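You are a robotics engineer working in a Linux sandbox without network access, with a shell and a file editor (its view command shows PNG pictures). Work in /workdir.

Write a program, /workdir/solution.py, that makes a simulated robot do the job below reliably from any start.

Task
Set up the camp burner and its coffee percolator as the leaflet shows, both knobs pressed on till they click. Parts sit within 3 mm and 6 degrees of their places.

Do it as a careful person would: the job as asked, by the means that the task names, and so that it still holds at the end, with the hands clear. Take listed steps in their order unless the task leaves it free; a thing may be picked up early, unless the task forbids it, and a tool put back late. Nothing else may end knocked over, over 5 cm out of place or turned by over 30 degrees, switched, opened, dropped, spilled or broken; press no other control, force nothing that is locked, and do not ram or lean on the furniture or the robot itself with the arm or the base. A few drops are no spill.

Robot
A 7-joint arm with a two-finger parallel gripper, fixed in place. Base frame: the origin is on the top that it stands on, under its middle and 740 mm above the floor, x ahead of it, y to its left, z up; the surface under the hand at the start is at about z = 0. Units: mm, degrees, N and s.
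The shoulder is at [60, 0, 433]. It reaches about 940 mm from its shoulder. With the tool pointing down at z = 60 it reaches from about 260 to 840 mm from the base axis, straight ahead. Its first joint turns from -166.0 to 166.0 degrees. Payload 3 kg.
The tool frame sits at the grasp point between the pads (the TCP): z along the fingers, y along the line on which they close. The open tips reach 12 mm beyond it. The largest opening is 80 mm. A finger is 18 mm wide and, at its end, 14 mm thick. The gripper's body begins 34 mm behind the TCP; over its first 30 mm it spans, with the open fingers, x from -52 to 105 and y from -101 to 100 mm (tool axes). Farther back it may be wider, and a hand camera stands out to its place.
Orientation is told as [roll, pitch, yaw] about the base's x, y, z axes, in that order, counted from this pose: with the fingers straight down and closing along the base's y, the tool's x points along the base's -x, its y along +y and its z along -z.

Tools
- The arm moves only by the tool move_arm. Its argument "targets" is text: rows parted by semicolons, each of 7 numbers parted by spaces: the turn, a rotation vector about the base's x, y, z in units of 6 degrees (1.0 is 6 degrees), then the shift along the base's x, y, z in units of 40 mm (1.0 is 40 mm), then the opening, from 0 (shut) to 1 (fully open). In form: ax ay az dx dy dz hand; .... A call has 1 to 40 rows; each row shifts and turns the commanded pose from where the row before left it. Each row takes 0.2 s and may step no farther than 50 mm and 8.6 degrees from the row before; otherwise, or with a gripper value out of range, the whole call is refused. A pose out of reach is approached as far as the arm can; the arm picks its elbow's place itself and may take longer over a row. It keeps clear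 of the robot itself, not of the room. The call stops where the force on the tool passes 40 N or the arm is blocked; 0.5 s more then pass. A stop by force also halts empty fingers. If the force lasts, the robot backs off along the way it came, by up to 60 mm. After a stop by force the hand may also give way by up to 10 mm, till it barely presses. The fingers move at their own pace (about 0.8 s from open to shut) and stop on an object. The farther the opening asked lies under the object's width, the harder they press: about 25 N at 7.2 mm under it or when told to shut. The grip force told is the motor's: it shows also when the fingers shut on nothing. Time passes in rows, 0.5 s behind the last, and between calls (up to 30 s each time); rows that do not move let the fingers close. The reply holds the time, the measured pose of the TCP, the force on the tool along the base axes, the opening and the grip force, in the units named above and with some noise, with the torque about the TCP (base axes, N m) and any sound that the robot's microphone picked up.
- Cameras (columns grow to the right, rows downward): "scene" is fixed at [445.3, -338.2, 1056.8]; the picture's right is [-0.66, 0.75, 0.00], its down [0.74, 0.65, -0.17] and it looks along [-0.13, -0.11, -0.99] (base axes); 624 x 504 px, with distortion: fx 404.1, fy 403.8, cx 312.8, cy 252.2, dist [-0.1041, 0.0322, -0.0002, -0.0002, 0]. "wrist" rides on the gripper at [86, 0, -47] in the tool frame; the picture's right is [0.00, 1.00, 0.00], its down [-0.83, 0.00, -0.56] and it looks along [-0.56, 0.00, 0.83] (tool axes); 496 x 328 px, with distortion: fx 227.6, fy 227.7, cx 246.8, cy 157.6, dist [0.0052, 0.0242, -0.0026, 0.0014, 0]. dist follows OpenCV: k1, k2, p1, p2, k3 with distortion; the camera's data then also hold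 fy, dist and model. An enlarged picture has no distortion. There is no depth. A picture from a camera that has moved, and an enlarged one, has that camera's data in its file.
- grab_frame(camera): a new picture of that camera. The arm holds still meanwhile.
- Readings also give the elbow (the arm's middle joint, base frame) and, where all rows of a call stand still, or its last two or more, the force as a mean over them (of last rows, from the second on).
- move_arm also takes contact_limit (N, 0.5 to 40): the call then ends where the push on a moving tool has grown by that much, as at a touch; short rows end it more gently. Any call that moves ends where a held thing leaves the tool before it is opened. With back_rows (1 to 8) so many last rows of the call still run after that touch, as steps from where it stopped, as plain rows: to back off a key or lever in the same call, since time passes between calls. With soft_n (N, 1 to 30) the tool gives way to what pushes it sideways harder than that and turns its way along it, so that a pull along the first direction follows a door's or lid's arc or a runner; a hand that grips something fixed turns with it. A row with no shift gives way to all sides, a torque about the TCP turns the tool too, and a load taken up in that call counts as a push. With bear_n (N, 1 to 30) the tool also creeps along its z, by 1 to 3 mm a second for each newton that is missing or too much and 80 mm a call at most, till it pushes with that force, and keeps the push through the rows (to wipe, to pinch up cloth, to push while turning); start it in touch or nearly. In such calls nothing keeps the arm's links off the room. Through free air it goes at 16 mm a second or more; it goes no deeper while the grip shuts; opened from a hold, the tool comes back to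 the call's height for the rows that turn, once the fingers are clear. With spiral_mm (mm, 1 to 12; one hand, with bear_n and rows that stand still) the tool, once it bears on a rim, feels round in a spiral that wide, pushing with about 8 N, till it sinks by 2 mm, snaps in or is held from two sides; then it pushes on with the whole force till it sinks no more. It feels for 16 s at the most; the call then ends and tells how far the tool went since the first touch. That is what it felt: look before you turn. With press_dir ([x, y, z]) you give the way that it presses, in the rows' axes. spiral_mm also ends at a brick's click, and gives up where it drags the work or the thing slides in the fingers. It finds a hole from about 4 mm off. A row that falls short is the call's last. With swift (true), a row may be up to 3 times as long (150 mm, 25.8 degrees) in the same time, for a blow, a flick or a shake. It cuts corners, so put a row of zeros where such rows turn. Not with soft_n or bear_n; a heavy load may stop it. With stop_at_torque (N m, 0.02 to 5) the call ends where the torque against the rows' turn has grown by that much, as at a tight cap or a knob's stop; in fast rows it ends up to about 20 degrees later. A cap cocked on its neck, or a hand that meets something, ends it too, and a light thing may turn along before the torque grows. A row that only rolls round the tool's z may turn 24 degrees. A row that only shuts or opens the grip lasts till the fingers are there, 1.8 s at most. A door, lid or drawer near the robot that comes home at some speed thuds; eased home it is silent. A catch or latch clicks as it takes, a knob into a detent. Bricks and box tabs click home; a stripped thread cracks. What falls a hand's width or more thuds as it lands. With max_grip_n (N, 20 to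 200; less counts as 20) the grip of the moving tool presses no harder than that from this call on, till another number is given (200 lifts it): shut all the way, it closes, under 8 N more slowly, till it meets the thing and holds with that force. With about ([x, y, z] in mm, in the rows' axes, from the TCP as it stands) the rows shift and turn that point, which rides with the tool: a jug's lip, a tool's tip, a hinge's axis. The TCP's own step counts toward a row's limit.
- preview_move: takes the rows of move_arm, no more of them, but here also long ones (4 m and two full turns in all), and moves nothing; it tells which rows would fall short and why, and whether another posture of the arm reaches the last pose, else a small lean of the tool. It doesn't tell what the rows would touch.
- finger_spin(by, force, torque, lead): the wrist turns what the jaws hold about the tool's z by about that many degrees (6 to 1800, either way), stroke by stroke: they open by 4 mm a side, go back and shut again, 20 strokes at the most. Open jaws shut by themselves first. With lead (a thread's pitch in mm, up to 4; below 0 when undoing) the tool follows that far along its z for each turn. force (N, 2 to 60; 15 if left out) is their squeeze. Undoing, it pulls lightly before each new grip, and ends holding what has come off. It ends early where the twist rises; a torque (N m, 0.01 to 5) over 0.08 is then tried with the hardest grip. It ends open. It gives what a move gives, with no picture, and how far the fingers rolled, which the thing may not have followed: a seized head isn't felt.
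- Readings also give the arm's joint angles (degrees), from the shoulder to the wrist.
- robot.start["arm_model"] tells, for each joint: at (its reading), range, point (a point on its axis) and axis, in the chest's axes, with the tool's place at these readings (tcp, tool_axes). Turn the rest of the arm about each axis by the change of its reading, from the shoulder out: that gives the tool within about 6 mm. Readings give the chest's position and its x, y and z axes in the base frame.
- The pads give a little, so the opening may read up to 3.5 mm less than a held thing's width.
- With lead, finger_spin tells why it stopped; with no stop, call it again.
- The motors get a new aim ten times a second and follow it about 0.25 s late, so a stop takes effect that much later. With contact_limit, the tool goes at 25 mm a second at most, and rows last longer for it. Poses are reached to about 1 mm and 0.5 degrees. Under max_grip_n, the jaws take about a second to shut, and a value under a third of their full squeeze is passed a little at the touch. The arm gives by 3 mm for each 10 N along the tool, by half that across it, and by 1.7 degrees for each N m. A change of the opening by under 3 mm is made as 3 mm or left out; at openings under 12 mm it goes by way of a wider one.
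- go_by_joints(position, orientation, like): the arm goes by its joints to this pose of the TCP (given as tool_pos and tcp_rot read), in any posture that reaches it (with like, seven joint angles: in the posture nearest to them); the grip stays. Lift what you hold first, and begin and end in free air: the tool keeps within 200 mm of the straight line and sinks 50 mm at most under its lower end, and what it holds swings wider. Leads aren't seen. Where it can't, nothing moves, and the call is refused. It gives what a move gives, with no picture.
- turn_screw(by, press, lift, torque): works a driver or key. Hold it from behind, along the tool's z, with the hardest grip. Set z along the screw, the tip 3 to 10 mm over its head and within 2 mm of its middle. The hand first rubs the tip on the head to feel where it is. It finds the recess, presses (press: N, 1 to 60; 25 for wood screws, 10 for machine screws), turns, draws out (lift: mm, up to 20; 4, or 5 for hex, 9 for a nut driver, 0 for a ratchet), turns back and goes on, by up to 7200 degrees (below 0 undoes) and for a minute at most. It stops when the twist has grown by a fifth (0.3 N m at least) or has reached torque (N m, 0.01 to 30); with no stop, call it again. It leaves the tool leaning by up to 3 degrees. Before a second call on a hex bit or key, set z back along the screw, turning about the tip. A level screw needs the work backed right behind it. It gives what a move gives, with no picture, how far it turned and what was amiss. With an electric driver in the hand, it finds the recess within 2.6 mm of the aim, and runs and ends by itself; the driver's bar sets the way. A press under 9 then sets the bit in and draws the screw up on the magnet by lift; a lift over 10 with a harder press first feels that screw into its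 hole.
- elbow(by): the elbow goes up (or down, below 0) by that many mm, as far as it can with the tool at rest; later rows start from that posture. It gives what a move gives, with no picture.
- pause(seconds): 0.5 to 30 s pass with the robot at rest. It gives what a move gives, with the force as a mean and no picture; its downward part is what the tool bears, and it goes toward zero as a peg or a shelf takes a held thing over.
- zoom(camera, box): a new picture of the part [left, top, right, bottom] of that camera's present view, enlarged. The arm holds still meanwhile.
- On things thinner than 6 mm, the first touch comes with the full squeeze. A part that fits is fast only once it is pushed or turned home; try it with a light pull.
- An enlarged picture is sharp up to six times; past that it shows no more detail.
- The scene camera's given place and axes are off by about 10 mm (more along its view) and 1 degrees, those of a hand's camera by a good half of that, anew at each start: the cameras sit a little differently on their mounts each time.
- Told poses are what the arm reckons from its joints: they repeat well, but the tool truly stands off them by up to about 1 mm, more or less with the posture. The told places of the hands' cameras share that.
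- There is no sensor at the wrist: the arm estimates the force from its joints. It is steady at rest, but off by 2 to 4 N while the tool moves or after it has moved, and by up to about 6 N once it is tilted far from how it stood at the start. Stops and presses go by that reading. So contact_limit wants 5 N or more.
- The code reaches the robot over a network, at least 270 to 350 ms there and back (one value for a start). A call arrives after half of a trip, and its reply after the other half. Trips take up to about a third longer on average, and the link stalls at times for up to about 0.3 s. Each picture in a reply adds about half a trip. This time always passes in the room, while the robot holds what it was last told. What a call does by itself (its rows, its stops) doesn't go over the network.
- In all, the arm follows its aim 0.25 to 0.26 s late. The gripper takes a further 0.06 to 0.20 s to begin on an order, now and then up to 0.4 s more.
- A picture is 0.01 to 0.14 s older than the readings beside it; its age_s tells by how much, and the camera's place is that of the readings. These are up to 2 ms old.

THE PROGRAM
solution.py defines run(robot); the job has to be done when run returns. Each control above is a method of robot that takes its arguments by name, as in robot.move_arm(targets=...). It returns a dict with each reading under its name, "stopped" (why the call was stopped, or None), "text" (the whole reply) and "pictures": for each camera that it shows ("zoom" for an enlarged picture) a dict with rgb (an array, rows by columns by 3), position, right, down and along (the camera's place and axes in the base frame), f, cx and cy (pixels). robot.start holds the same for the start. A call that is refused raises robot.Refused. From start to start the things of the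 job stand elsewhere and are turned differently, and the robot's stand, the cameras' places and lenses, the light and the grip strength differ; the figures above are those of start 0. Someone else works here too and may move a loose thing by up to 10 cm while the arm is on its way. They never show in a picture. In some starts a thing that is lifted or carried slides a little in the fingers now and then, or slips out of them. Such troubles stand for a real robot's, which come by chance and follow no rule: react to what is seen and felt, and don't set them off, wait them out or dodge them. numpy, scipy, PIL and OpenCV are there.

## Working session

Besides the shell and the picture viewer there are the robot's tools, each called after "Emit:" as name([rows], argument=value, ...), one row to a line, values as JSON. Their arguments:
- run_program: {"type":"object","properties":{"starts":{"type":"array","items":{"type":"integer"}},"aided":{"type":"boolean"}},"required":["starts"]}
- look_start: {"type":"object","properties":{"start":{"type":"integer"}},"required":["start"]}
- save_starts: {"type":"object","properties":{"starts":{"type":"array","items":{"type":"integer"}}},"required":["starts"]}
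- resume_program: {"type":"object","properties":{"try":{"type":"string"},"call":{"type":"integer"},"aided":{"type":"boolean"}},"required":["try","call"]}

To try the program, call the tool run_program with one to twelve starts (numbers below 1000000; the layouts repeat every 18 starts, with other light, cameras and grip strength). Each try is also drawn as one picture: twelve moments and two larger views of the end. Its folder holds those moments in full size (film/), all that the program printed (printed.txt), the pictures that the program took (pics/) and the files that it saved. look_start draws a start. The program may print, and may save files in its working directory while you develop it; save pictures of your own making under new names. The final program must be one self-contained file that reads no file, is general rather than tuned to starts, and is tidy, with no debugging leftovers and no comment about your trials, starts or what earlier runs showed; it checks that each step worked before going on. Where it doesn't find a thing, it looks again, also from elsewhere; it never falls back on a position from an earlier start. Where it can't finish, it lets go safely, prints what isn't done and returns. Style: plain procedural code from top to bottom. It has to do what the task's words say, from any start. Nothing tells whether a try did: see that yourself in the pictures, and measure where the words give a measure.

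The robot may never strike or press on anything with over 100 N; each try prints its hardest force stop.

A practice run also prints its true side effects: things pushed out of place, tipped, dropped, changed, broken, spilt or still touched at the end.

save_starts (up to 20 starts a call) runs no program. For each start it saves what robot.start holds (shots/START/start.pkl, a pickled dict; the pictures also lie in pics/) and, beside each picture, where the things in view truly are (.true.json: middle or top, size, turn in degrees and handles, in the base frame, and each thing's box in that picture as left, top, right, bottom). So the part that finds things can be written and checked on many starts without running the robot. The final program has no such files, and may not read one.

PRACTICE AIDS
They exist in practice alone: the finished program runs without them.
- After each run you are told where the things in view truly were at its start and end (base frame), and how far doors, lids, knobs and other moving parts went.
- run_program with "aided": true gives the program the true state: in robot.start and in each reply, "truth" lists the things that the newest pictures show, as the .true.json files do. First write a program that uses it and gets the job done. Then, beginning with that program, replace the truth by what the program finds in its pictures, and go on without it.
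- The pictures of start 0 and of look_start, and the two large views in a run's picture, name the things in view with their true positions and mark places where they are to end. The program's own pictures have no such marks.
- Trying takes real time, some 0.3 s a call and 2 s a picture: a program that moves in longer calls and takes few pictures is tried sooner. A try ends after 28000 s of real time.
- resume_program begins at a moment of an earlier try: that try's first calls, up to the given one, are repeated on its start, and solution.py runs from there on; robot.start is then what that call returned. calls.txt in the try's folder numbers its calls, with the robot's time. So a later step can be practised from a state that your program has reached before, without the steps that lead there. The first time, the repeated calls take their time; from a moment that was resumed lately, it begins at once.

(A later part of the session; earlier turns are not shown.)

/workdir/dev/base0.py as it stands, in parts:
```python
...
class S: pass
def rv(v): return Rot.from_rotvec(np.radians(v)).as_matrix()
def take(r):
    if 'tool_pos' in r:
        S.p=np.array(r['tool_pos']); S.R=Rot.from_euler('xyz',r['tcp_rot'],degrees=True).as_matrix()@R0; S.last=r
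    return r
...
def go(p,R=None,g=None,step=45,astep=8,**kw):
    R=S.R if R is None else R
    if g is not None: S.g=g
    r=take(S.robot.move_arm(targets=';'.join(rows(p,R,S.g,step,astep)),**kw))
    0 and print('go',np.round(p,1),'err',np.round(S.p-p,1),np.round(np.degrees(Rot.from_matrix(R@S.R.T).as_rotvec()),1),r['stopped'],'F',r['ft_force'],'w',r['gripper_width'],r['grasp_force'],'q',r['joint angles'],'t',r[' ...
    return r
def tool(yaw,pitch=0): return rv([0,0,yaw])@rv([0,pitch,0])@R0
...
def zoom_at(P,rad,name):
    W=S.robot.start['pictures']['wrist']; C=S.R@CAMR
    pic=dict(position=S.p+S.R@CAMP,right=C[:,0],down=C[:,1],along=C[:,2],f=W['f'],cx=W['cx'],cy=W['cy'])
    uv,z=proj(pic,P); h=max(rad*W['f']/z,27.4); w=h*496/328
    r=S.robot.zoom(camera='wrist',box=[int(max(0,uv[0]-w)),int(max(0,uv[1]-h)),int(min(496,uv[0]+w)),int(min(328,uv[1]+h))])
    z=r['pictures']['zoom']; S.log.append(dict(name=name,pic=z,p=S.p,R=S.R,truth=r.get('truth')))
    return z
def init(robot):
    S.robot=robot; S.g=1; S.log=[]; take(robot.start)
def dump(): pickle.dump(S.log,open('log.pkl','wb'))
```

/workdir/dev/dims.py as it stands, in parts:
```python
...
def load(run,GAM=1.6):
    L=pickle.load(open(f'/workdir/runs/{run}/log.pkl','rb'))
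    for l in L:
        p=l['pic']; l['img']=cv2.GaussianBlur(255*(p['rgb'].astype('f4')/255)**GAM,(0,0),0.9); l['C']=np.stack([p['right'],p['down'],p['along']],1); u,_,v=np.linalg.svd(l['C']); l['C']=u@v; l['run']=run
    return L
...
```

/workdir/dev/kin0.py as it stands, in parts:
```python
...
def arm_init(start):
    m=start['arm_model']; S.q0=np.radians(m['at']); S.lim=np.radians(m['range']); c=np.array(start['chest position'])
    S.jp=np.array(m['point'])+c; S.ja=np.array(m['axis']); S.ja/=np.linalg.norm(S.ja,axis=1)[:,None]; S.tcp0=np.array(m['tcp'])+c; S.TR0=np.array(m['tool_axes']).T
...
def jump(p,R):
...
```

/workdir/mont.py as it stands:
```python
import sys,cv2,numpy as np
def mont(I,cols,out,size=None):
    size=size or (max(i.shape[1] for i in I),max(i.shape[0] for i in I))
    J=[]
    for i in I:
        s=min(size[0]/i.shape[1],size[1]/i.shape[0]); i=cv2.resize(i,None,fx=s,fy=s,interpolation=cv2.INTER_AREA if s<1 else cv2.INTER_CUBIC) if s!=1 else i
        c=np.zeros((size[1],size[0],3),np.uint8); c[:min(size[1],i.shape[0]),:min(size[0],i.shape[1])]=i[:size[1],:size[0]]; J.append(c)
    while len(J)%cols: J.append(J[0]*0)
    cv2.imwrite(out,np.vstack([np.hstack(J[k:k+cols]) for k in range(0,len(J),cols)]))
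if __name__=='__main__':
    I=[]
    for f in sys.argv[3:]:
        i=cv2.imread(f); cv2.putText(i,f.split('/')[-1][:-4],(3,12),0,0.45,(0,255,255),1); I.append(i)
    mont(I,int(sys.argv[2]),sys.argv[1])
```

View /workdir/tmp/a.png

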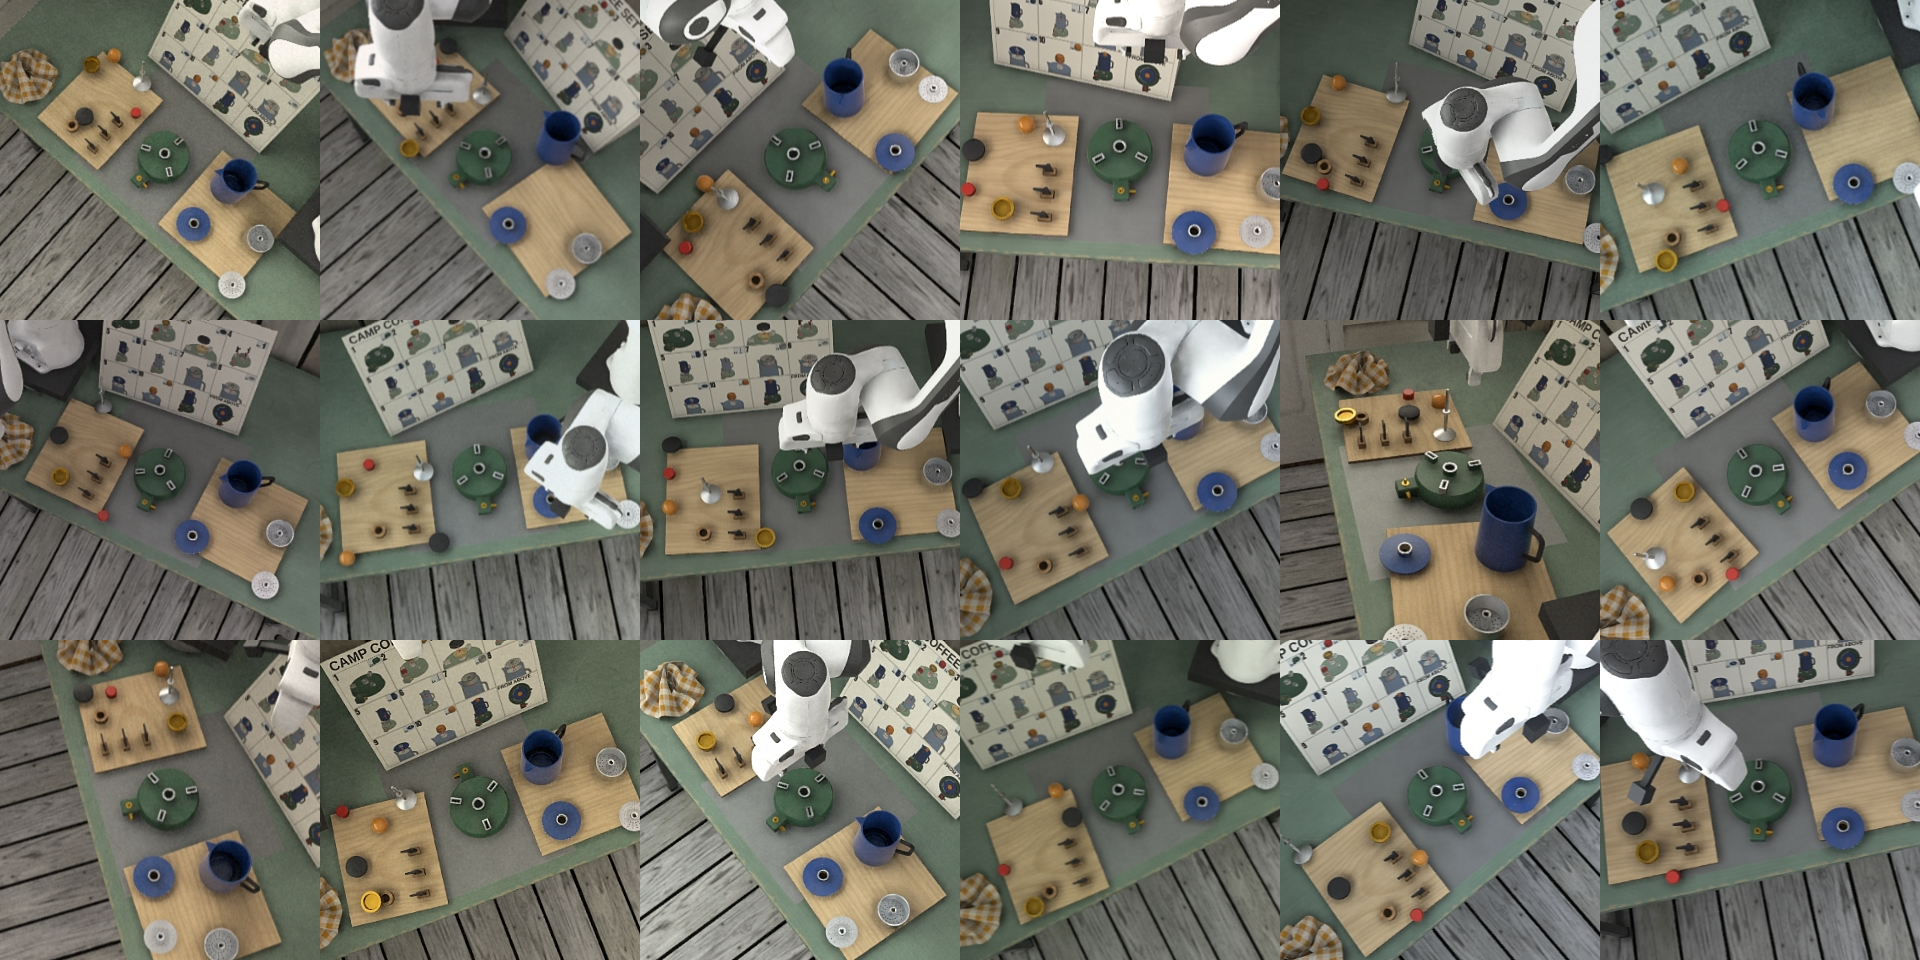

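```bash
cd /workdir; python3 - <<'E'
import json,numpy as np
N=['gas knob','burner head','burner cap','pot support','coffee pot','pump stem','coffee basket','spreader plate','pot lid','lid knob']
print('   '+' '.join('%9s'%n[-9:] for n in N))
for s in range(18):
    T=[]
    for c in ('scene','wrist'):
        d=json.load(open(f'shots/{s}/pics/000_{c}.true.json')); T+=d if isinstance(d,list) else d['things']
    r=[]
    for n in N:
        t=[x for x in T if x['name']==n]
        r.append('%6d/%-2d'%(max(np.hypot(x['centre'][0]-60,x['centre'][1]) for x in t),t[0]['tilt']) if t else '        -')
    print('%2d'%s,' '.join(r))
E
python3 -c "
import pickle
s=pickle.load(open('/workdir/shots/0/start.pkl','rb'));print(s.keys());print(s['arm_model']);print({k:v for k,v in s['pictures']['wrist'].items() if k!='rgb'})"
```

```text
    gas knob rner head urner cap t support offee pot pump stem ee basket der plate   pot lid  lid knob
 0    625/0     807/0     738/0     683/0     295/0     670/0     188/0     271/0     359/0     785/20
 1         -    424/0     132/0     377/0     536/7     306/0     775/0     822/0     647/0          -
 2    170/0     186/0     395/21    389/0     612/0     264/0     763/0     802/0     657/0     228/17
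 3    823/0     751/0     812/0     680/0     302/0     638/0     206/0     298/0     402/0     701/0 
 4    743/0     777/0     769/0     670/0     257/0     585/17    167/0     242/7     334/0     733/0 
 5    639/0     807/0     818/21    700/0     346/0     750/0     236/7     366/9     420/0     669/0 
 6    468/21    350/0     226/0     400/0     620/0     170/12    768/0     834/0     620/0     328/0 
 7    708/0     777/0     633/23    673/0     272/0     581/0     206/0     328/12    366/0     839/18
 8    806/0     626/0     798/22    685/0     326/0     714/0     195/0     276/0     388/0     817/0 
 9    825/0     721/0     800/21    700/0     306/0     633/0     219/0     288/0     422/0     616/0 
10    816/0     788/4     744/0     711/0     300/0     649/0     225/0     325/0     411/0     763/0 
11    690/0     640/0     743/0     669/0     295/0     783/0     188/0     243/0     359/0     797/0 
12    332/0     311/0     389/0     444/0     651/0     243/0     802/0     795/0     674/0     198/0 
13    144/0     334/6     246/0     402/0     614/0     288/0     764/0     819/0     652/0     240/0 
14         -    331/0     213/0     383/0     618/0          -    765/0     772/0     643/0     231/0 
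15    796/0     800/0     587/0     688/0     259/0     693/13    178/0     287/0     376/0     580/22
16    735/0     643/0     794/0     695/0     337/0     808/16    188/0     285/0     384/0     628/0 
17    465/20    396/0     320/0     445/0     643/0     340/0     793/0     832/0     695/0     228/0 
dict_keys(['stopped', 'text', 'time', 'tool_pos', 'tcp_rot', 'ft_force', 'ft_torque', 'gripper_width', 'grasp_force', 'joint angles', 'elbow', 'chest position', 'chest axes', 'pictures', 'arm_model'])
{'at': [-110.94, 0.05, -0.23, 145.46, 0.03, 34.55, -111.12], 'range': [[-164.0, 164.0], [-99.0, 99.0], [-164.0, 164.0], [6.0, 174.0], [-164.0, 164.0], [-33.0, 179.0], [-209.0, 119.0]], 'point': [[60.0, 0.0, 0.0], [60.0, 0.0, 0.0], [59.9, -0.3, 316.0], [30.1, -77.2, 316.0], [-73.0, -343.4, 46.2], [-73.0, -343.4, 46.2], [-104.7, -425.4, -60.9]], 'axis': [[0.0, 0.0, 1.0], [0.934, -0.3573, 0.0], [-0.0003, -0.0008, 1.0], [0.9325, -0.3612, 0.0], [-0.2045, -0.5281, -0.8242], [0.9324, -0.3616, 0.0003], [0.0006, 0.0008, -1.0]], 'slides': [False, False, False, False, False, False, False], 'tcp': [-104.7, -425.3, -160.9], 'tool_axes': [[-1.0, 0.0013, -0.0006], [0.0013, 1.0, 0.0008], [0.0006, 0.0008, -1.0]]}
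{'position': array([-190.5, -425.4,  319.4]), 'right': array([1.1e-03, 1.0e+00, 4.0e-04]), 'down': array([ 0.8256, -0.0011,  0.5642]), 'along': array([ 5.642e-01, -3.000e-04, -8.256e-01]), 'f': 227.6, 'cx': 246.8, 'cy': 157.6, 'fy': 227.7, 'dist': array([ 0.0052,  0.0242, -0.0026,  0.0014,  0.    ]), 'model': 'radial', 'age_s': 0.048}
```

```bash
cd /workdir; cat > dev/exp5.py <<'E'
def run(robot):
    init(robot); arm_init(robot.start)
    T={}; SUP=[]
    for t in robot.start['truth']:
        if t['name']=='pot support': SUP.append(t)
        T[t['name']]=t
    b=T['camp burner']; by=b['yaw']; A=rv([0,0,by]); B=np.array(b['centre'])*[1,1,0]+A@[0,18,0]
    out=open('log.txt','w')
    def note(tag,r): print(tag,'|',r['text'].replace('\n',' ')[:700],file=out,flush=True)
    go(S.p+[0,0,40])
    def near_yaw(y,P):
        az=np.degrees(np.arctan2(P[1],P[0]-60)); 
        while y-az<-60: y+=180
        while y-az>120: y-=180
        return y
    def shot(P,rad,n):
        try: zoom_at(P,rad,n)
        except robot.Refused: pass
    def job(name,P,yaw,gz,wopen,G,gyaw,force,H=150):
        P=np.array(P,float); G=np.array(G,float); R=tool(yaw); R2=tool(gyaw)
        S.g=wopen/80; go(S.p*[1,1,0]+[0,0,max(H,S.p[2])]); jump(P*[1,1,0]+[0,0,H],R); go(P+[0,0,gz+50],R); shot(P+[0,0,10],40,name)
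        note(name+' down',go(P+[0,0,gz],R,step=10)); note(name+' shut',go(S.p,g=0)); shot(P+[0,0,10],40,name)
        note(name+' lift',go(P*[1,1,0]+[0,0,H],R,step=25)); jump(G*[1,1,0]+[0,0,H],R2); note(name+' hover',go(G+[0,0,gz+8],R2,step=20)); shot(G+[0,0,10],40,name)
        note(name+' touch',go(G+[0,0,gz-25],R2,step=3,contact_limit=6)); print(name,'touch foot z %.1f'%(S.p[2]-gz),S.last['ft_force'])
        r=take(robot.move_arm(targets=';'.join(['0 0 0 0 0 0 0']*5),bear_n=force,spiral_mm=4)); note(name+' spiral',r); print(name,'spiral foot z %.1f'%(S.p[2]-gz),np.round(S.p-G,1)[:2],S.last['ft_force'])
        shot(G+[0,0,10],40,name)
        note(name+' open',go(S.p,g=wopen/80)); note(name+' up',go(S.p+[0,0,50],step=15)); shot(G,40,name)
    foot=lambda t: np.array([*t['centre'][:2],t['foot_top_z'][0]])
    V=B+A@[0,-90,36]
    job('gas knob',foot(T['gas knob']),near_yaw(by+90,foot(T['gas knob'])),14,50,V,near_yaw(by+90,V),28)
    job('head',foot(T['burner head']),near_yaw(by,foot(T['burner head'])),24,70,B+[0,0,48],near_yaw(by,B),10)
    job('cap',foot(T['burner cap']),near_yaw(by,foot(T['burner cap'])),15,70,B+[0,0,74],near_yaw(by,B),10)
    for t,a in zip(SUP,(90,210,330)):
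        P=foot(t)+rv([0,0,t['yaw']])@[7.5,0,0]; G=B+rv([0,0,by+a])@[51,0,48]
        y=near_yaw(t['yaw'],P); gy=y-t['yaw']+by+a
        job('support',P,y,46,25,G,gy,10)
    for t in robot.grab_frame(camera='scene')['truth']: print(t,file=out)
    for l in S.log: l.pop('truth',None)
    dump()
E
cat dev/base0.py dev/kin0.py dev/exp5.py > solution.py; grep -A16 "===== 12" tmp/sum.txt
```

```text
===== 12 [317.2, -311.6, 331.7] [0.0, 0.0, 0.0] [ 299.  -790.1 1019.1] [-0.1173  0.2226 -0.9678] [0.8847 0.4662 0.    ] 467.3 (504, 624, 3) (328, 496, 3) 227.6
   burner board [18.0, -328.0, 12.0] [230.0, 270.0, 23.0] yaw -47.0 tilt 0 [0.0, 23.0] r=328 
   burner cap [-131.0, -339.0, 16.0] [50.0, 50.0, 16.0] yaw -62.0 tilt 0 [8.0, 24.0] r=363 
   burner head [109.0, -308.0, 21.0] [48.0, 48.0, 26.0] yaw 135.0 tilt 0 [8.0, 34.0] r=327 
   camp burner [162.0, -493.0, 24.0] [144.0, 180.0, 48.0] yaw -50.0 tilt 0 [0.0, 48.0] r=519 
   coffee basket [420.0, -717.0, 27.0] [70.0, 70.0, 38.0] yaw -43.0 tilt 0 [8.0, 46.0] r=831 
   coffee pot [364.0, -576.0, 68.0] [146.0, 96.0, 120.0] yaw -13.0 tilt 0 [8.0, 128.0] r=681 
   gas knob [-72.0, -305.0, 16.0] [28.0, 28.0, 16.0] yaw 172.0 tilt 0 [8.0, 24.0] r=313 
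   lid knob [6.0, -191.0, 21.0] [36.0, 36.0, 26.0] yaw -35.0 tilt 0 [8.0, 34.0] r=191 
   percolator leaflet [423.0, -266.0, 133.0] [420.0, 193.0, 265.0] yaw -34.0 tilt 0 [0.0, 265.0] r=500 
   pot lid [230.0, -653.0, 19.0] [90.0, 90.0, 22.0] yaw -142.0 tilt 0 [8.0, 30.0] r=692 
   pot support [-16.0, -438.0, 35.0] [31.0, 4.0, 54.0] yaw -47.0 tilt 0 [8.0, 62.0] r=438 
   pot support [21.0, -404.0, 35.0] [31.0, 4.0, 54.0] yaw -47.0 tilt 0 [8.0, 62.0] r=405 
   pot support [57.0, -370.0, 35.0] [31.0, 4.0, 54.0] yaw -47.0 tilt 0 [8.0, 62.0] r=374 
   pump stem [56.0, -243.0, 68.0] [50.0, 50.0, 120.0] yaw 16.0 tilt 0 [8.0, 128.0] r=249 
   spreader plate [303.0, -758.0, 14.0] [70.0, 70.0, 12.0] yaw 12.0 tilt 0 [8.0, 20.0] r=816 
===== 13 [471.4, 116.4, 294.5] [0.0, -0.1, 0.0] [ 501.6 -450.9 1088.3] [ 0.0436  0.1194 -0.9919] [ 0.9392 -0.3434  0.    ] 476.7 (504, 624, 3) (328, 496, 3) 227.6
```

Emit:
run_program(starts=[12], aided=true)

```text
start 12: the program ran to its end; ended at 204 s after 104 calls; force stops 3, the hardest at 64 N; side effects: none; picture: runs/011_start12/film.png
truly, at the start (base frame, mm): camp burner middle [162.0, -493.0, 24.0], turned -50.0 degrees; burner head middle [109.0, -308.0, 21.0], turned 135.0 degrees; burner cap middle [-131.0, -339.0, 16.0], turned -62.0 degrees; pot support middle [-16.0, -438.0, 35.0], turned -47.0 degrees; pot support middle [21.0, -404.0, 35.0], turned -47.0 degrees; pot support middle [57.0, -370.0, 35.0], turned -47.0 degrees; coffee pot middle [364.0, -576.0, 68.0], turned -13.0 degrees; pump stem middle [56.0, -243.0, 68.0], turned 16.0 degrees; coffee basket middle [420.0, -717.0, 27.0], turned -43.0 degrees; spreader plate middle [303.0, -758.0, 14.0], turned 12.0 degrees; pot lid middle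 [230.0, -653.0, 19.0], turned -142.0 degrees; gas knob middle [-72.0, -305.0, 16.0], turned 172.0 degrees; lid knob middle [6.0, -191.0, 21.0], turned -35.0 degrees; percolator leaflet middle [423.0, -266.0, 133.0], turned -34.0 degrees; burner board middle [18.0, -328.0, 12.0], turned -47.0 degrees
truly, at the end (base frame, mm): camp burner middle [162.0, -493.0, 24.0], turned -50.0 degrees; burner cap middle [175.0, -480.0, 56.0], turned -61.0 degrees; pot support middle [210.0, -454.0, 61.0], turned 40.0 degrees; pot support middle [135.0, -467.0, 61.0], turned 160.0 degrees; pot support middle [183.0, -524.0, 61.0], turned -80.0 degrees; coffee pot middle [364.0, -576.0, 68.0], turned -13.0 degrees; pump stem middle [56.0, -243.0, 68.0], turned 16.0 degrees; coffee basket middle [420.0, -717.0, 27.0], turned -43.0 degrees; spreader plate middle [303.0, -758.0, 14.0], turned 12.0 degrees; pot lid middle [230.0, -653.0, 19.0], turned -142.0 degrees; gas knob middle [-13.0, -323.0, 16.0], turned -177.0 degrees; lid knob middle [6.0, -191.0, 21.0], turned -35.0 degrees; coffee pot board middle [350.0, -658.0, 4.0], turned -43.0 degrees; burner board middle [18.0, -328.0, 12.0], turned -47.0 degrees; percolator leaflet middle [423.0, -266.0, 133.0], turned -34.0 degrees
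gas knob touch foot z 34.2 [-0.4, 0.7, 3.3]
gas knob spiral foot z 34.1 [ 2.6 -0.4] [-2.6, 1.1, 2.3]
head touch foot z 36.4 [-1.6, 0.6, 1.3]
head spiral foot z 36.5 [1.8 4.5] [-2.2, -0.3, 1.1]
cap touch foot z 48.5 [0.2, 1.1, 0.2]
cap spiral foot z 47.2 [-0.3  0.8] [-0.9, -0.3, 8.4]
support touch foot z 34.6 [1.6, 1.3, 1.7]
support spiral foot z 34.7 [ 1.  -1.7] [-2.2, 6.3, 16.9]
support touch foot z 34.7 [0.5, 0.7, 1.9]
support spiral foot z 34.7 [ 1.  -1.7] [-1.6, 3.2, 2.5]
support touch foot z 33.8 [-0.9, -0.6, 2.2]
support spiral foot z 33.8 [ 0.2 -1.5] [-0.1, 0.7, 0.0]
```

```bash
cd /workdir; cut -c1-520 runs/011_start12/log.txt | head -30; ls runs/011_start12 runs/011_start12/pics | head -50
```

```text
gas knob down | time: 8.9 tool_pos: [-72.7, -305.3, 21.6] tcp_rot: [-0.3, 0.0, -140.3] ft_force: [0.5, 1.7, 1.2] ft_torque: [-0.03, 0.12, 0.09] gripper_width: 50.0 grasp_force: 0.0 joint angles: [-113.9, 40.2, 1.6, 155.0, 5.0, -15.1, 22.8] elbow: [-46.0, -244.8, 621.1] joints allow a turn about the tool's z of: [170.0, -310.0] chest position: [-0.1, -0.0, 433.0] chest axes: [[1.0, 0.0, 0.0], [0.0, 1.0, 0.0], [0.0, 0.0, 1.0]]
gas knob shut | time: 10.5 tool_pos: [-71.9, -304.7, 21.8] tcp_rot: [-0.3, 0.0, -140.3] ft_force: [0.2, 1.6, 1.7] mean force: [0.32, 1.65, 1.63] ft_torque: [-0.05, 0.08, 0.07] gripper_width: 0.0 grasp_force: 22.7 joint angles: [-113.8, 40.2, 1.6, 155.1, 5.0, -15.3, 22.9] elbow: [-46.0, -244.8, 621.1] joints allow a turn about the tool's z of: [170.0, -310.0] chest position: [-0.1, -0.0, 433.0] chest axes: [[1.0, 0.0, 0.0], [0.0, 1.0, 0.0], [0.0, 0.0, 1.0]]
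gas knob lift | time: 13.2 tool_pos: [-71.9, -305.6, 150.6] tcp_rot: [0.0, 0.0, -139.8] ft_force: [-0.2, -0.3, -0.5] ft_torque: [0.07, -0.02, 0.07] gripper_width: 0.0 grasp_force: 23.0 joint angles: [-108.6, 8.7, -3.2, 166.3, 5.7, 5.0, 22.3] elbow: [14.0, -121.2, 732.9] joints allow a turn about the tool's z of: [140.0, -270.0] chest position: [-0.1, -0.0, 433.0] chest axes: [[1.0, 0.0, 0.0], [0.0, 1.0, 0.0], [0.0, 0.0, 1.0]]
gas knob hover | time: 17.2 tool_pos: [106.7, -539.0, 58.6] tcp_rot: [-0.1, 0.0, -140.0] ft_force: [-1.0, -0.5, 1.3] ft_torque: [0.12, -0.08, 0.07] gripper_width: 0.0 grasp_force: 22.5 joint angles: [-82.7, 41.7, -1.8, 122.8, 4.4, 15.6, 51.7] elbow: [91.9, -269.8, 614.1] joints allow a turn about the tool's z of: [110.0, -310.0] chest position: [-0.1, -0.0, 433.0] chest axes: [[1.0, 0.0, 0.0], [0.0, 1.0, 0.0], [0.0, 0.0, 1.0]]
gas knob touch | time: 19.8 tool_pos: [106.7, -539.1, 48.2] tcp_rot: [-0.1, 0.0, -139.9] ft_force: [-0.4, 0.7, 3.3] ft_torque: [0.03, 0.06, 0.1] gripper_width: 0.0 grasp_force: 22.7 joint angles: [-82.7, 43.4, -1.7, 122.0, 4.6, 14.7, 51.6] elbow: [92.9, -275.0, 605.9] joints allow a turn about the tool's z of: [110.0, -310.0] chest position: [-0.1, -0.0, 433.0] chest axes: [[1.0, 0.0, 0.0], [0.0, 1.0, 0.0], [0.0, 0.0, 1.0]] stopped in row 6: the force on the tool changed by as much as was asked; the commanded pose 
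gas knob spiral | time: 32.1 tool_pos: [109.4, -539.7, 48.1] tcp_rot: [0.1, 0.0, -141.0] ft_force: [-2.6, 1.1, 2.3] mean force: [-0.75, 1.76, 9.02] ft_torque: [-0.01, -0.13, 0.07] gripper_width: 0.0 grasp_force: 22.7 joint angles: [-81.6, 43.5, -2.3, 121.9, 6.4, 14.6, 51.6] elbow: [97.1, -274.9, 606.1] joints allow a turn about the tool's z of: [100.0, -310.0] the tool went since the first touch: [2.6, -0.6, 0.0] chest position: [-0.1, -0.0, 433.0] chest axes: [[1.0, 0.0, 0.0], [0.0, 1.0, 0.0], [0.0, 0.0, 1.0]] sto
gas knob open | time: 34.4 tool_pos: [109.7, -539.6, 48.0] tcp_rot: [0.1, 0.0, -141.0] ft_force: [-1.1, 0.6, 0.0] mean force: [-1.16, 0.64, 0.03] ft_torque: [-0.02, -0.14, 0.09] gripper_width: 49.6 grasp_force: 0.0 joint angles: [-81.7, 43.5, -2.2, 121.9, 6.4, 14.6, 51.5] elbow: [97.1, -274.9, 606.1] joints allow a turn about the tool's z of: [100.0, -310.0] chest position: [-0.1, -0.0, 433.0] chest axes: [[1.0, 0.0, 0.0], [0.0, 1.0, 0.0], [0.0, 0.0, 1.0]] stops so far: 1, the hardest at 40 N
gas knob up | time: 36.0 tool_pos: [109.6, -539.2, 98.1] tcp_rot: [0.1, 0.0, -141.0] ft_force: [-0.9, 0.3, 1.2] ft_torque: [0.02, -0.1, 0.01] gripper_width: 49.6 grasp_force: 0.1 joint angles: [-80.5, 35.7, -3.4, 125.5, 6.4, 18.9, 51.6] elbow: [95.9, -249.0, 641.3] joints allow a turn about the tool's z of: [100.0, -310.0] chest position: [-0.1, -0.0, 433.0] chest axes: [[1.0, 0.0, 0.0], [0.0, 1.0, 0.0], [0.0, 0.0, 1.0]] stops so far: 1, the hardest at 40 N
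head down | time: 44.1 tool_pos: [109.0, -307.9, 72.3] tcp_rot: [0.3, 0.2, -50.1] ft_force: [-0.9, -1.8, 3.2] ft_torque: [0.34, 0.01, 0.1] gripper_width: 69.4 grasp_force: 0.1 joint angles: [-81.2, 28.2, 0.1, 163.5, -0.5, -11.5, -30.5] elbow: [94.0, -219.0, 672.8] joints allow a turn about the tool's z of: [230.0, -260.0] chest position: [-0.1, -0.0, 433.0] chest axes: [[1.0, 0.0, 0.0], [0.0, 1.0, 0.0], [0.0, 0.0, 1.0]] stops so far: 2, the hardest at 64 N stopped in row 3: the force on the tool passed its limit at
head shut | time: 45.8 tool_pos: [108.9, -307.7, 72.1] tcp_rot: [0.3, 0.2, -50.2] ft_force: [-1.5, -1.8, 1.6] mean force: [-1.33, -1.65, 1.68] ft_torque: [0.22, -0.11, 0.12] gripper_width: 0.0 grasp_force: 20.2 joint angles: [-81.3, 28.2, 0.1, 163.6, -0.5, -11.5, -30.5] elbow: [93.8, -220.0, 672.0] joints allow a turn about the tool's z of: [230.0, -260.0] chest position: [-0.1, -0.0, 433.0] chest axes: [[1.0, 0.0, 0.0], [0.0, 1.0, 0.0], [0.0, 0.0, 1.0]] stops so far: 2, the hardest at 64 N
head lift | time: 48.0 tool_pos: [108.5, -308.1, 150.1] tcp_rot: [0.2, 0.0, -50.2] ft_force: [-0.8, 1.0, -0.9] ft_torque: [-0.14, -0.1, -0.05] gripper_width: 0.0 grasp_force: 19.8 joint angles: [-83.0, 7.2, 1.6, 169.8, -0.6, 3.1, -30.6] elbow: [77.1, -120.1, 736.3] joints allow a turn about the tool's z of: [200.0, -230.0] chest position: [-0.1, -0.0, 433.0] chest axes: [[1.0, 0.0, 0.0], [0.0, 1.0, 0.0], [0.0, 0.0, 1.0]] stops so far: 2, the hardest at 64 N
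head hover | time: 51.7 tool_pos: [175.6, -481.4, 79.6] tcp_rot: [-0.1, -0.1, -49.9] ft_force: [-0.2, -0.3, -0.1] ft_torque: [0.09, 0.11, 0.09] gripper_width: 0.0 grasp_force: 19.9 joint angles: [-76.5, 34.7, 0.0, 133.5, -0.4, 11.7, -26.2] elbow: [118.0, -240.9, 645.8] joints allow a turn about the tool's z of: [190.0, -230.0] chest position: [-0.1, -0.0, 433.0] chest axes: [[1.0, 0.0, 0.0], [0.0, 1.0, 0.0], [0.0, 0.0, 1.0]] stops so far: 2, the hardest at 64 N
head touch | time: 54.8 tool_pos: [175.5, -481.4, 60.4] tcp_rot: [-0.1, 0.0, -49.9] ft_force: [-1.6, 0.6, 1.3] ft_torque: [0.1, -0.08, 0.02] gripper_width: 0.0 grasp_force: 19.5 joint angles: [-76.5, 38.0, 0.0, 132.1, -0.4, 9.8, -26.3] elbow: [120.0, -252.1, 631.0] joints allow a turn about the tool's z of: [190.0, -230.0] chest position: [-0.1, -0.0, 433.0] chest axes: [[1.0, 0.0, 0.0], [0.0, 1.0, 0.0], [0.0, 0.0, 1.0]] stops so far: 2, the hardest at 64 N stopped in row 8: the force on the tool changed by as much
head spiral | time: 63.6 tool_pos: [177.6, -476.9, 60.5] tcp_rot: [0.0, 0.1, -49.4] ft_force: [-2.2, -0.3, 1.1] mean force: [-2.13, 1.12, 9.12] ft_torque: [0.1, -0.25, 0.02] gripper_width: 4.8 grasp_force: 0.1 joint angles: [-76.3, 37.7, 0.0, 132.8, -0.3, 9.6, -26.5] elbow: [122.1, -251.0, 633.1] joints allow a turn about the tool's z of: [190.0, -230.0] the tool went since the first touch: [2.0, 4.3, 0.0] chest position: [-0.1, -0.0, 433.0] chest axes: [[1.0, 0.0, 0.0], [0.0, 1.0, 0.0], [0.0, 0.0, 1.0]] stops so f
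head open | time: 66.0 tool_pos: [177.9, -476.6, 60.4] tcp_rot: [0.0, 0.1, -49.4] ft_force: [-2.2, 0.1, 1.0] mean force: [-2.18, 0.09, 1.13] ft_torque: [0.06, -0.24, 0.0] gripper_width: 70.0 grasp_force: 0.1 joint angles: [-76.2, 37.7, 0.1, 132.8, -0.3, 9.6, -26.5] elbow: [122.1, -251.0, 633.1] joints allow a turn about the tool's z of: [190.0, -230.0] chest position: [-0.1, -0.0, 433.0] chest axes: [[1.0, 0.0, 0.0], [0.0, 1.0, 0.0], [0.0, 0.0, 1.0]] stops so far: 3, the hardest at 64 N
head up | time: 67.7 tool_pos: [177.7, -476.5, 110.3] tcp_rot: [0.0, 0.1, -49.4] ft_force: [-1.3, 0.8, -0.4] ft_torque: [-0.1, 0.01, 0.01] gripper_width: 70.0 grasp_force: 0.1 joint angles: [-76.2, 29.3, 0.0, 136.1, -0.2, 14.6, -26.6] elbow: [114.1, -220.0, 668.0] joints allow a turn about the tool's z of: [190.0, -230.0] chest position: [-0.1, -0.0, 433.0] chest axes: [[1.0, 0.0, 0.0], [0.0, 1.0, 0.0], [0.0, 0.0, 1.0]] stops so far: 3, the hardest at 64 N
cap down | time: 75.4 tool_pos: [-131.1, -338.9, 22.9] tcp_rot: [-0.2, 0.2, -50.0] ft_force: [0.7, 1.4, 1.6] ft_torque: [-0.07, 0.1, 0.06] gripper_width: 70.0 grasp_force: 0.0 joint angles: [-118.8, 40.2, 0.4, 147.0, 4.2, -7.3, -72.6] elbow: [-68.0, -234.3, 621.0] joints allow a turn about the tool's z of: [250.0, -200.0] chest position: [-0.1, -0.0, 433.0] chest axes: [[1.0, 0.0, 0.0], [0.0, 1.0, 0.0], [0.0, 0.0, 1.0]] stops so far: 3, the hardest at 64 N
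cap shut | time: 77.2 tool_pos: [-131.2, -339.0, 22.7] tcp_rot: [-0.2, 0.2, -50.0] ft_force: [0.7, 1.2, 1.6] mean force: [0.73, 1.27, 1.69] ft_torque: [-0.06, 0.11, 0.07] gripper_width: 49.3 grasp_force: 29.0 joint angles: [-118.8, 40.2, 0.4, 146.9, 4.1, -7.3, -72.6] elbow: [-68.0, -234.3, 621.0] joints allow a turn about the tool's z of: [250.0, -200.0] chest position: [-0.1, -0.0, 433.0] chest axes: [[1.0, 0.0, 0.0], [0.0, 1.0, 0.0], [0.0, 0.0, 1.0]] stops so far: 3, the hardest at 64 N
cap lift | time: 79.8 tool_pos: [-131.7, -338.8, 149.9] tcp_rot: [0.2, 0.0, -50.0] ft_force: [-0.6, 0.2, -1.0] ft_torque: [-0.01, 0.01, 0.02] gripper_width: 49.3 grasp_force: 29.1 joint angles: [-116.6, 13.5, -2.2, 156.5, 3.1, 10.2, -71.9] elbow: [-12.0, -136.0, 721.1] joints allow a turn about the tool's z of: [240.0, -170.0] chest position: [-0.1, -0.0, 433.0] chest axes: [[1.0, 0.0, 0.0], [0.0, 1.0, 0.0], [0.0, 0.0, 1.0]] stops so far: 3, the hardest at 64 N
cap hover | time: 84.5 tool_pos: [175.4, -481.4, 96.7] tcp_rot: [-0.3, 0.1, -49.9] ft_force: [-0.3, 0.6, 0.2] ft_torque: [-0.03, -0.14, 0.03] gripper_width: 49.3 grasp_force: 29.3 joint angles: [-76.2, 31.9, -0.3, 134.6, -0.5, 13.5, -26.0] elbow: [115.8, -230.0, 657.8] joints allow a turn about the tool's z of: [190.0, -230.0] chest position: [-0.1, -0.0, 433.0] chest axes: [[1.0, -0.0001, 0.0], [0.0001, 1.0, 0.0], [0.0, 0.0, 1.0]] stops so far: 3, the hardest at 64 N
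cap touch | time: 88.9 tool_pos: [176.2, -481.9, 63.5] tcp_rot: [0.1, 0.0, -50.0] ft_force: [0.2, 1.1, 0.2] ft_torque: [-0.06, 0.09, -0.05] gripper_width: 49.3 grasp_force: 28.6 joint angles: [-76.7, 37.5, 0.2, 132.2, -0.1, 10.5, -26.5] elbow: [118.9, -250.9, 634.0] joints allow a turn about the tool's z of: [190.0, -230.0] chest position: [-0.1, -0.0, 433.0] chest axes: [[1.0, 0.0, 0.0], [0.0, 1.0, 0.0], [0.0, 0.0, 1.0]] stops so far: 3, the hardest at 64 N
cap spiral | time: 106.5 tool_pos: [175.5, -480.6, 62.2] tcp_rot: [0.1, -0.2, -49.7] ft_force: [-0.9, -0.3, 8.4] mean force: [-0.72, 0.67, 7.55] ft_torque: [-0.05, -0.08, 0.14] gripper_width: 49.3 grasp_force: 29.1 joint angles: [-76.7, 37.6, 0.2, 132.4, 0.2, 9.8, -27.1] elbow: [119.9, -251.0, 633.0] joints allow a turn about the tool's z of: [190.0, -230.0] the tool went since the first touch: [-0.8, 1.5, -0.5] chest position: [-0.1, 0.1, 433.0] chest axes: [[1.0, 0.0, 0.0], [0.0, 1.0, -0.0001], [0.0, 0.0001, 1.0]
cap open | time: 108.9 tool_pos: [175.5, -480.4, 62.1] tcp_rot: [0.1, 0.0, -49.6] ft_force: [-0.4, 0.5, 1.2] mean force: [-0.46, 0.72, 1.33] ft_torque: [-0.01, -0.06, 0.18] gripper_width: 70.0 grasp_force: 0.2 joint angles: [-76.6, 37.6, 0.1, 132.3, 0.1, 10.1, -27.1] elbow: [119.9, -251.0, 633.0] joints allow a turn about the tool's z of: [190.0, -230.0] chest position: [-0.1, -0.0, 433.0] chest axes: [[1.0, 0.0, 0.0], [0.0, 1.0, 0.0], [0.0, 0.0, 1.0]] stops so far: 3, the hardest at 64 N
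cap up | time: 110.5 tool_pos: [175.9, -479.3, 109.3] tcp_rot: [0.1, 0.0, -50.1] ft_force: [0.2, 0.9, -0.5] ft_torque: [-0.01, 0.06, 0.05] gripper_width: 70.0 grasp_force: 0.1 joint angles: [-76.3, 29.6, -0.1, 135.7, 0.5, 14.8, -26.8] elbow: [114.0, -222.0, 666.9] joints allow a turn about the tool's z of: [190.0, -230.0] chest position: [-0.1, -0.0, 433.0] chest axes: [[1.0, 0.0, 0.0], [0.0, 1.0, 0.0], [0.0, 0.0, 1.0]] stops so far: 3, the hardest at 64 N
support down | time: 118.1 tool_pos: [-10.8, -443.2, 54.5] tcp_rot: [0.2, -0.1, -47.2] ft_force: [0.0, 1.2, 1.0] ft_torque: [-0.09, 0.0, 0.1] gripper_width: 25.2 grasp_force: 0.1 joint angles: [-98.4, 36.2, 0.0, 139.9, 4.0, 4.0, -55.2] elbow: [22.9, -251.1, 638.8] joints allow a turn about the tool's z of: [220.0, -210.0] chest position: [-0.1, -0.0, 433.0] chest axes: [[1.0, 0.0, 0.0], [0.0, 1.0, 0.0], [0.0, 0.0, 1.0]] stops so far: 3, the hardest at 64 N
support shut | time: 119.6 tool_pos: [-10.8, -443.3, 54.7] tcp_rot: [0.2, -0.2, -47.2] ft_force: [-0.3, 1.2, 1.0] mean force: [-0.17, 1.19, 1.12] ft_torque: [-0.14, 0.0, 0.08] gripper_width: 4.1 grasp_force: 29.0 joint angles: [-98.4, 36.2, 0.0, 140.0, 4.0, 3.9, -55.2] elbow: [22.9, -250.1, 639.2] joints allow a turn about the tool's z of: [220.0, -210.0] chest position: [-0.1, -0.0, 433.0] chest axes: [[1.0, 0.0, 0.0], [0.0, 1.0, 0.0], [0.0, 0.0, 1.0]] stops so far: 3, the hardest at 64 N
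support lift | time: 121.8 tool_pos: [-11.6, -443.8, 150.3] tcp_rot: [0.2, 0.1, -47.3] ft_force: [-2.1, -0.1, -0.2] ft_torque: [-0.01, -0.16, 0.06] gripper_width: 4.1 grasp_force: 28.7 joint angles: [-96.1, 18.8, -2.5, 145.7, 3.0, 15.8, -54.1] elbow: [37.0, -179.0, 706.2] joints allow a turn about the tool's z of: [220.0, -200.0] chest position: [-0.1, -0.0, 433.0] chest axes: [[1.0, 0.0, 0.0], [0.0, 1.0, 0.0], [0.0, 0.0, 1.0]] stops so far: 3, the hardest at 64 N
support hover | time: 125.7 tool_pos: [214.9, -449.6, 102.2] tcp_rot: [0.2, 0.0, 40.2] ft_force: [-1.3, 0.0, 0.7] ft_torque: [0.08, -0.14, -0.01] gripper_width: 4.1 grasp_force: 29.1 joint angles: [-71.0, 29.4, 0.0, 138.5, -0.3, 12.2, -110.9] elbow: [133.9, -214.9, 667.9] joints allow a turn about the tool's z of: [280.0, -140.0] chest position: [-0.1, -0.0, 433.0] chest axes: [[1.0, 0.0, 0.0], [0.0, 1.0, 0.0], [0.0, 0.0, 1.0]] stops so far: 3, the hardest at 64 N
support touch | time: 129.2 tool_pos: [215.3, -449.0, 80.6] tcp_rot: [0.2, 0.0, 40.2] ft_force: [1.6, 1.3, 1.7] ft_torque: [-0.15, 0.04, -0.03] gripper_width: 4.1 grasp_force: 29.2 joint angles: [-71.1, 33.1, 0.1, 137.2, -0.5, 9.8, -110.7] elbow: [139.2, -229.1, 653.1] joints allow a turn about the tool's z of: [280.0, -140.0] chest position: [-0.1, -0.0, 433.0] chest axes: [[1.0, 0.0, 0.0], [0.0, 1.0, 0.0], [0.0, 0.0, 1.0]] stops so far: 3, the hardest at 64 N stopped in row 10: the force on the tool changed by as
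support spiral | time: 135.9 tool_pos: [215.9, -450.3, 80.7] tcp_rot: [1.1, -0.4, 40.1] ft_force: [-2.2, 6.3, 16.9] mean force: [-0.04, 1.5, 8.86] ft_torque: [0.08, 0.0, -0.01] gripper_width: 4.1 grasp_force: 28.7 joint angles: [-71.3, 33.2, 0.2, 136.3, -0.9, 11.6, -110.4] elbow: [138.2, -229.1, 652.1] joints allow a turn about the tool's z of: [280.0, -140.0] the tool went since the first touch: [0.6, -1.3, -0.1] chest position: [-0.1, -0.0, 433.0] chest axes: [[1.0, 0.0, 0.0], [0.0, 1.0, 0.0], [0.0, 0.0, 1.0]] st
runs/011_start12:
calls.txt
film
film.png
log.pkl
log.txt
pics
printed.txt
solution.py

runs/011_start12/pics:
000_scene.json
000_scene.png
000_wrist.json
000_wrist.png
006_zoom.json
006_zoom.png
010_zoom.json
010_zoom.png
015_zoom.json
015_zoom.png
019_zoom.json
019_zoom.png
022_zoom.json
022_zoom.png
027_zoom.json
027_zoom.png
031_zoom.json
031_zoom.png
036_zoom.json
036_zoom.png
040_zoom.json
040_zoom.png
043_zoom.json
043_zoom.png
048_zoom.json
048_zoom.png
052_zoom.json
052_zoom.png
057_zoom.json
057_zoom.png
062_zoom.json
062_zoom.png
065_zoom.json
065_zoom.png
070_zoom.json
070_zoom.png
074_zoom.json
074_zoom.png
078_zoom.json
```

View /workdir/runs/011_start12/film.png

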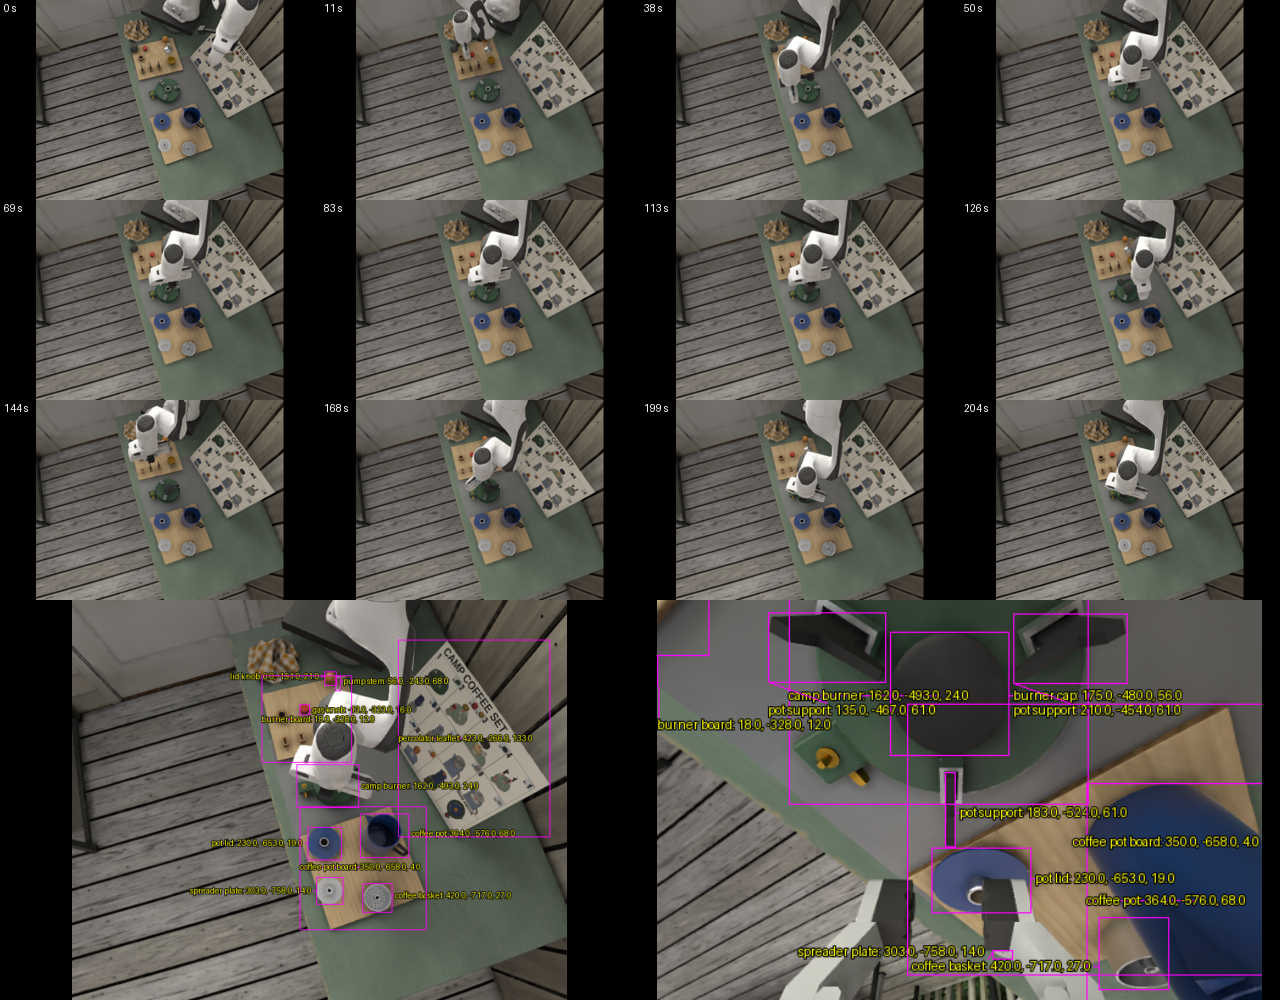

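```bash
cd /workdir; sed -e 's/ft_torque.*chest axes: \[\[[^]]*\], \[[^]]*\], \[[^]]*\]\]//' runs/011_start12/log.txt | grep -E "touch|spiral|head down" | cut -c1-330; head -20 runs/011_start12/calls.txt | cut -c1-200; python3 mont.py tmp/a.png 4 $(ls runs/011_start12/pics/*zoom.png | head -20)
```

```text
gas knob touch | time: 19.8 tool_pos: [106.7, -539.1, 48.2] tcp_rot: [-0.1, 0.0, -139.9] ft_force: [-0.4, 0.7, 3.3]  stopped in row 6: the force on the tool changed by as much as was asked; the commanded pose now lies on the row's line, as far along as the tool got
gas knob spiral | time: 32.1 tool_pos: [109.4, -539.7, 48.1] tcp_rot: [0.1, 0.0, -141.0] ft_force: [-2.6, 1.1, 2.3] mean force: [-0.75, 1.76, 9.02]  stops so far: 1, the hardest at 40 N stopped in row 5: the force on the tool passed its limit at 40 N (the readings are from after the stop); the commanded pose is now the measured 
head down | time: 44.1 tool_pos: [109.0, -307.9, 72.3] tcp_rot: [0.3, 0.2, -50.1] ft_force: [-0.9, -1.8, 3.2]  stops so far: 2, the hardest at 64 N stopped in row 3: the force on the tool passed its limit at 64 N (the readings are from after the stop); the commanded pose is now the measured one
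head touch | time: 54.8 tool_pos: [175.5, -481.4, 60.4] tcp_rot: [-0.1, 0.0, -49.9] ft_force: [-1.6, 0.6, 1.3]  stops so far: 2, the hardest at 64 N stopped in row 8: the force on the tool changed by as much as was asked; the commanded pose now lies on the row's line, as far along as the tool got
head spiral | time: 63.6 tool_pos: [177.6, -476.9, 60.5] tcp_rot: [0.0, 0.1, -49.4] ft_force: [-2.2, -0.3, 1.1] mean force: [-2.13, 1.12, 9.12]  stops so far: 3, the hardest at 64 N stopped in row 5: the force on the tool passed its limit at 40 N (the readings are from after the stop); the commanded pose is now the measured one
cap touch | time: 88.9 tool_pos: [176.2, -481.9, 63.5] tcp_rot: [0.1, 0.0, -50.0] ft_force: [0.2, 1.1, 0.2]  stops so far: 3, the hardest at 64 N
cap spiral | time: 106.5 tool_pos: [175.5, -480.6, 62.2] tcp_rot: [0.1, -0.2, -49.7] ft_force: [-0.9, -0.3, 8.4] mean force: [-0.72, 0.67, 7.55]  stops so far: 3, the hardest at 64 N
support touch | time: 129.2 tool_pos: [215.3, -449.0, 80.6] tcp_rot: [0.2, 0.0, 40.2] ft_force: [1.6, 1.3, 1.7]  stops so far: 3, the hardest at 64 N stopped in row 10: the force on the tool changed by as much as was asked; the commanded pose now lies on the row's line, as far along as the tool got
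support spiral | time: 135.9 tool_pos: [215.9, -450.3, 80.7] tcp_rot: [1.1, -0.4, 40.1] ft_force: [-2.2, 6.3, 16.9] mean force: [-0.04, 1.5, 8.86]  stops so far: 3, the hardest at 64 N stopped in row 5: it sank and bears again, or is held from two sides; the commanded pose is now the measured one
support touch | time: 161.2 tool_pos: [128.1, -464.6, 80.7] tcp_rot: [0.1, 0.0, 159.6] ft_force: [0.5, 0.7, 1.9]  stops so far: 3, the hardest at 64 N stopped in row 10: the force on the tool changed by as much as was asked; the commanded pose now lies on the row's line, as far along as the tool got
support spiral | time: 167.8 tool_pos: [128.9, -465.7, 80.7] tcp_rot: [-0.8, -0.7, 160.0] ft_force: [-1.6, 3.2, 2.5] mean force: [-0.02, 1.44, 9.38]  stops so far: 3, the hardest at 64 N stopped in row 5: it sank and bears again, or is held from two sides; the commanded pose is now the measured one
support touch | time: 192.0 tool_pos: [184.7, -531.5, 79.8] tcp_rot: [0.0, 0.1, -80.3] ft_force: [-0.9, -0.6, 2.2]  stops so far: 3, the hardest at 64 N stopped in row 10: the force on the tool changed by as much as was asked; the commanded pose now lies on the row's line, as far along as the tool got
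support spiral | time: 198.7 tool_pos: [184.8, -533.2, 79.8] tcp_rot: [0.0, 0.6, -79.8] ft_force: [-0.1, 0.7, 0.0] mean force: [-1.51, 0.58, 9.37]  stops so far: 3, the hardest at 64 N stopped in row 5: it sank and bears again, or is held from two sides; the commanded pose is now the measured one
1 0.9 s move_arm
2 2.4 s move_arm
3 5.2 s go_by_joints
4 6.5 s move_arm
5 6.8 s zoom
6 8.9 s move_arm
7 10.5 s move_arm
8 10.9 s zoom
9 13.2 s move_arm
10 15.3 s go_by_joints
11 17.2 s move_arm
12 17.6 s zoom
13 19.8 s move_arm
14 32.1 s move_arm
15 32.5 s zoom
16 34.4 s move_arm
17 36.0 s move_arm
18 36.4 s zoom
19 37.8 s move_arm
20 40.9 s go_by_joints
```

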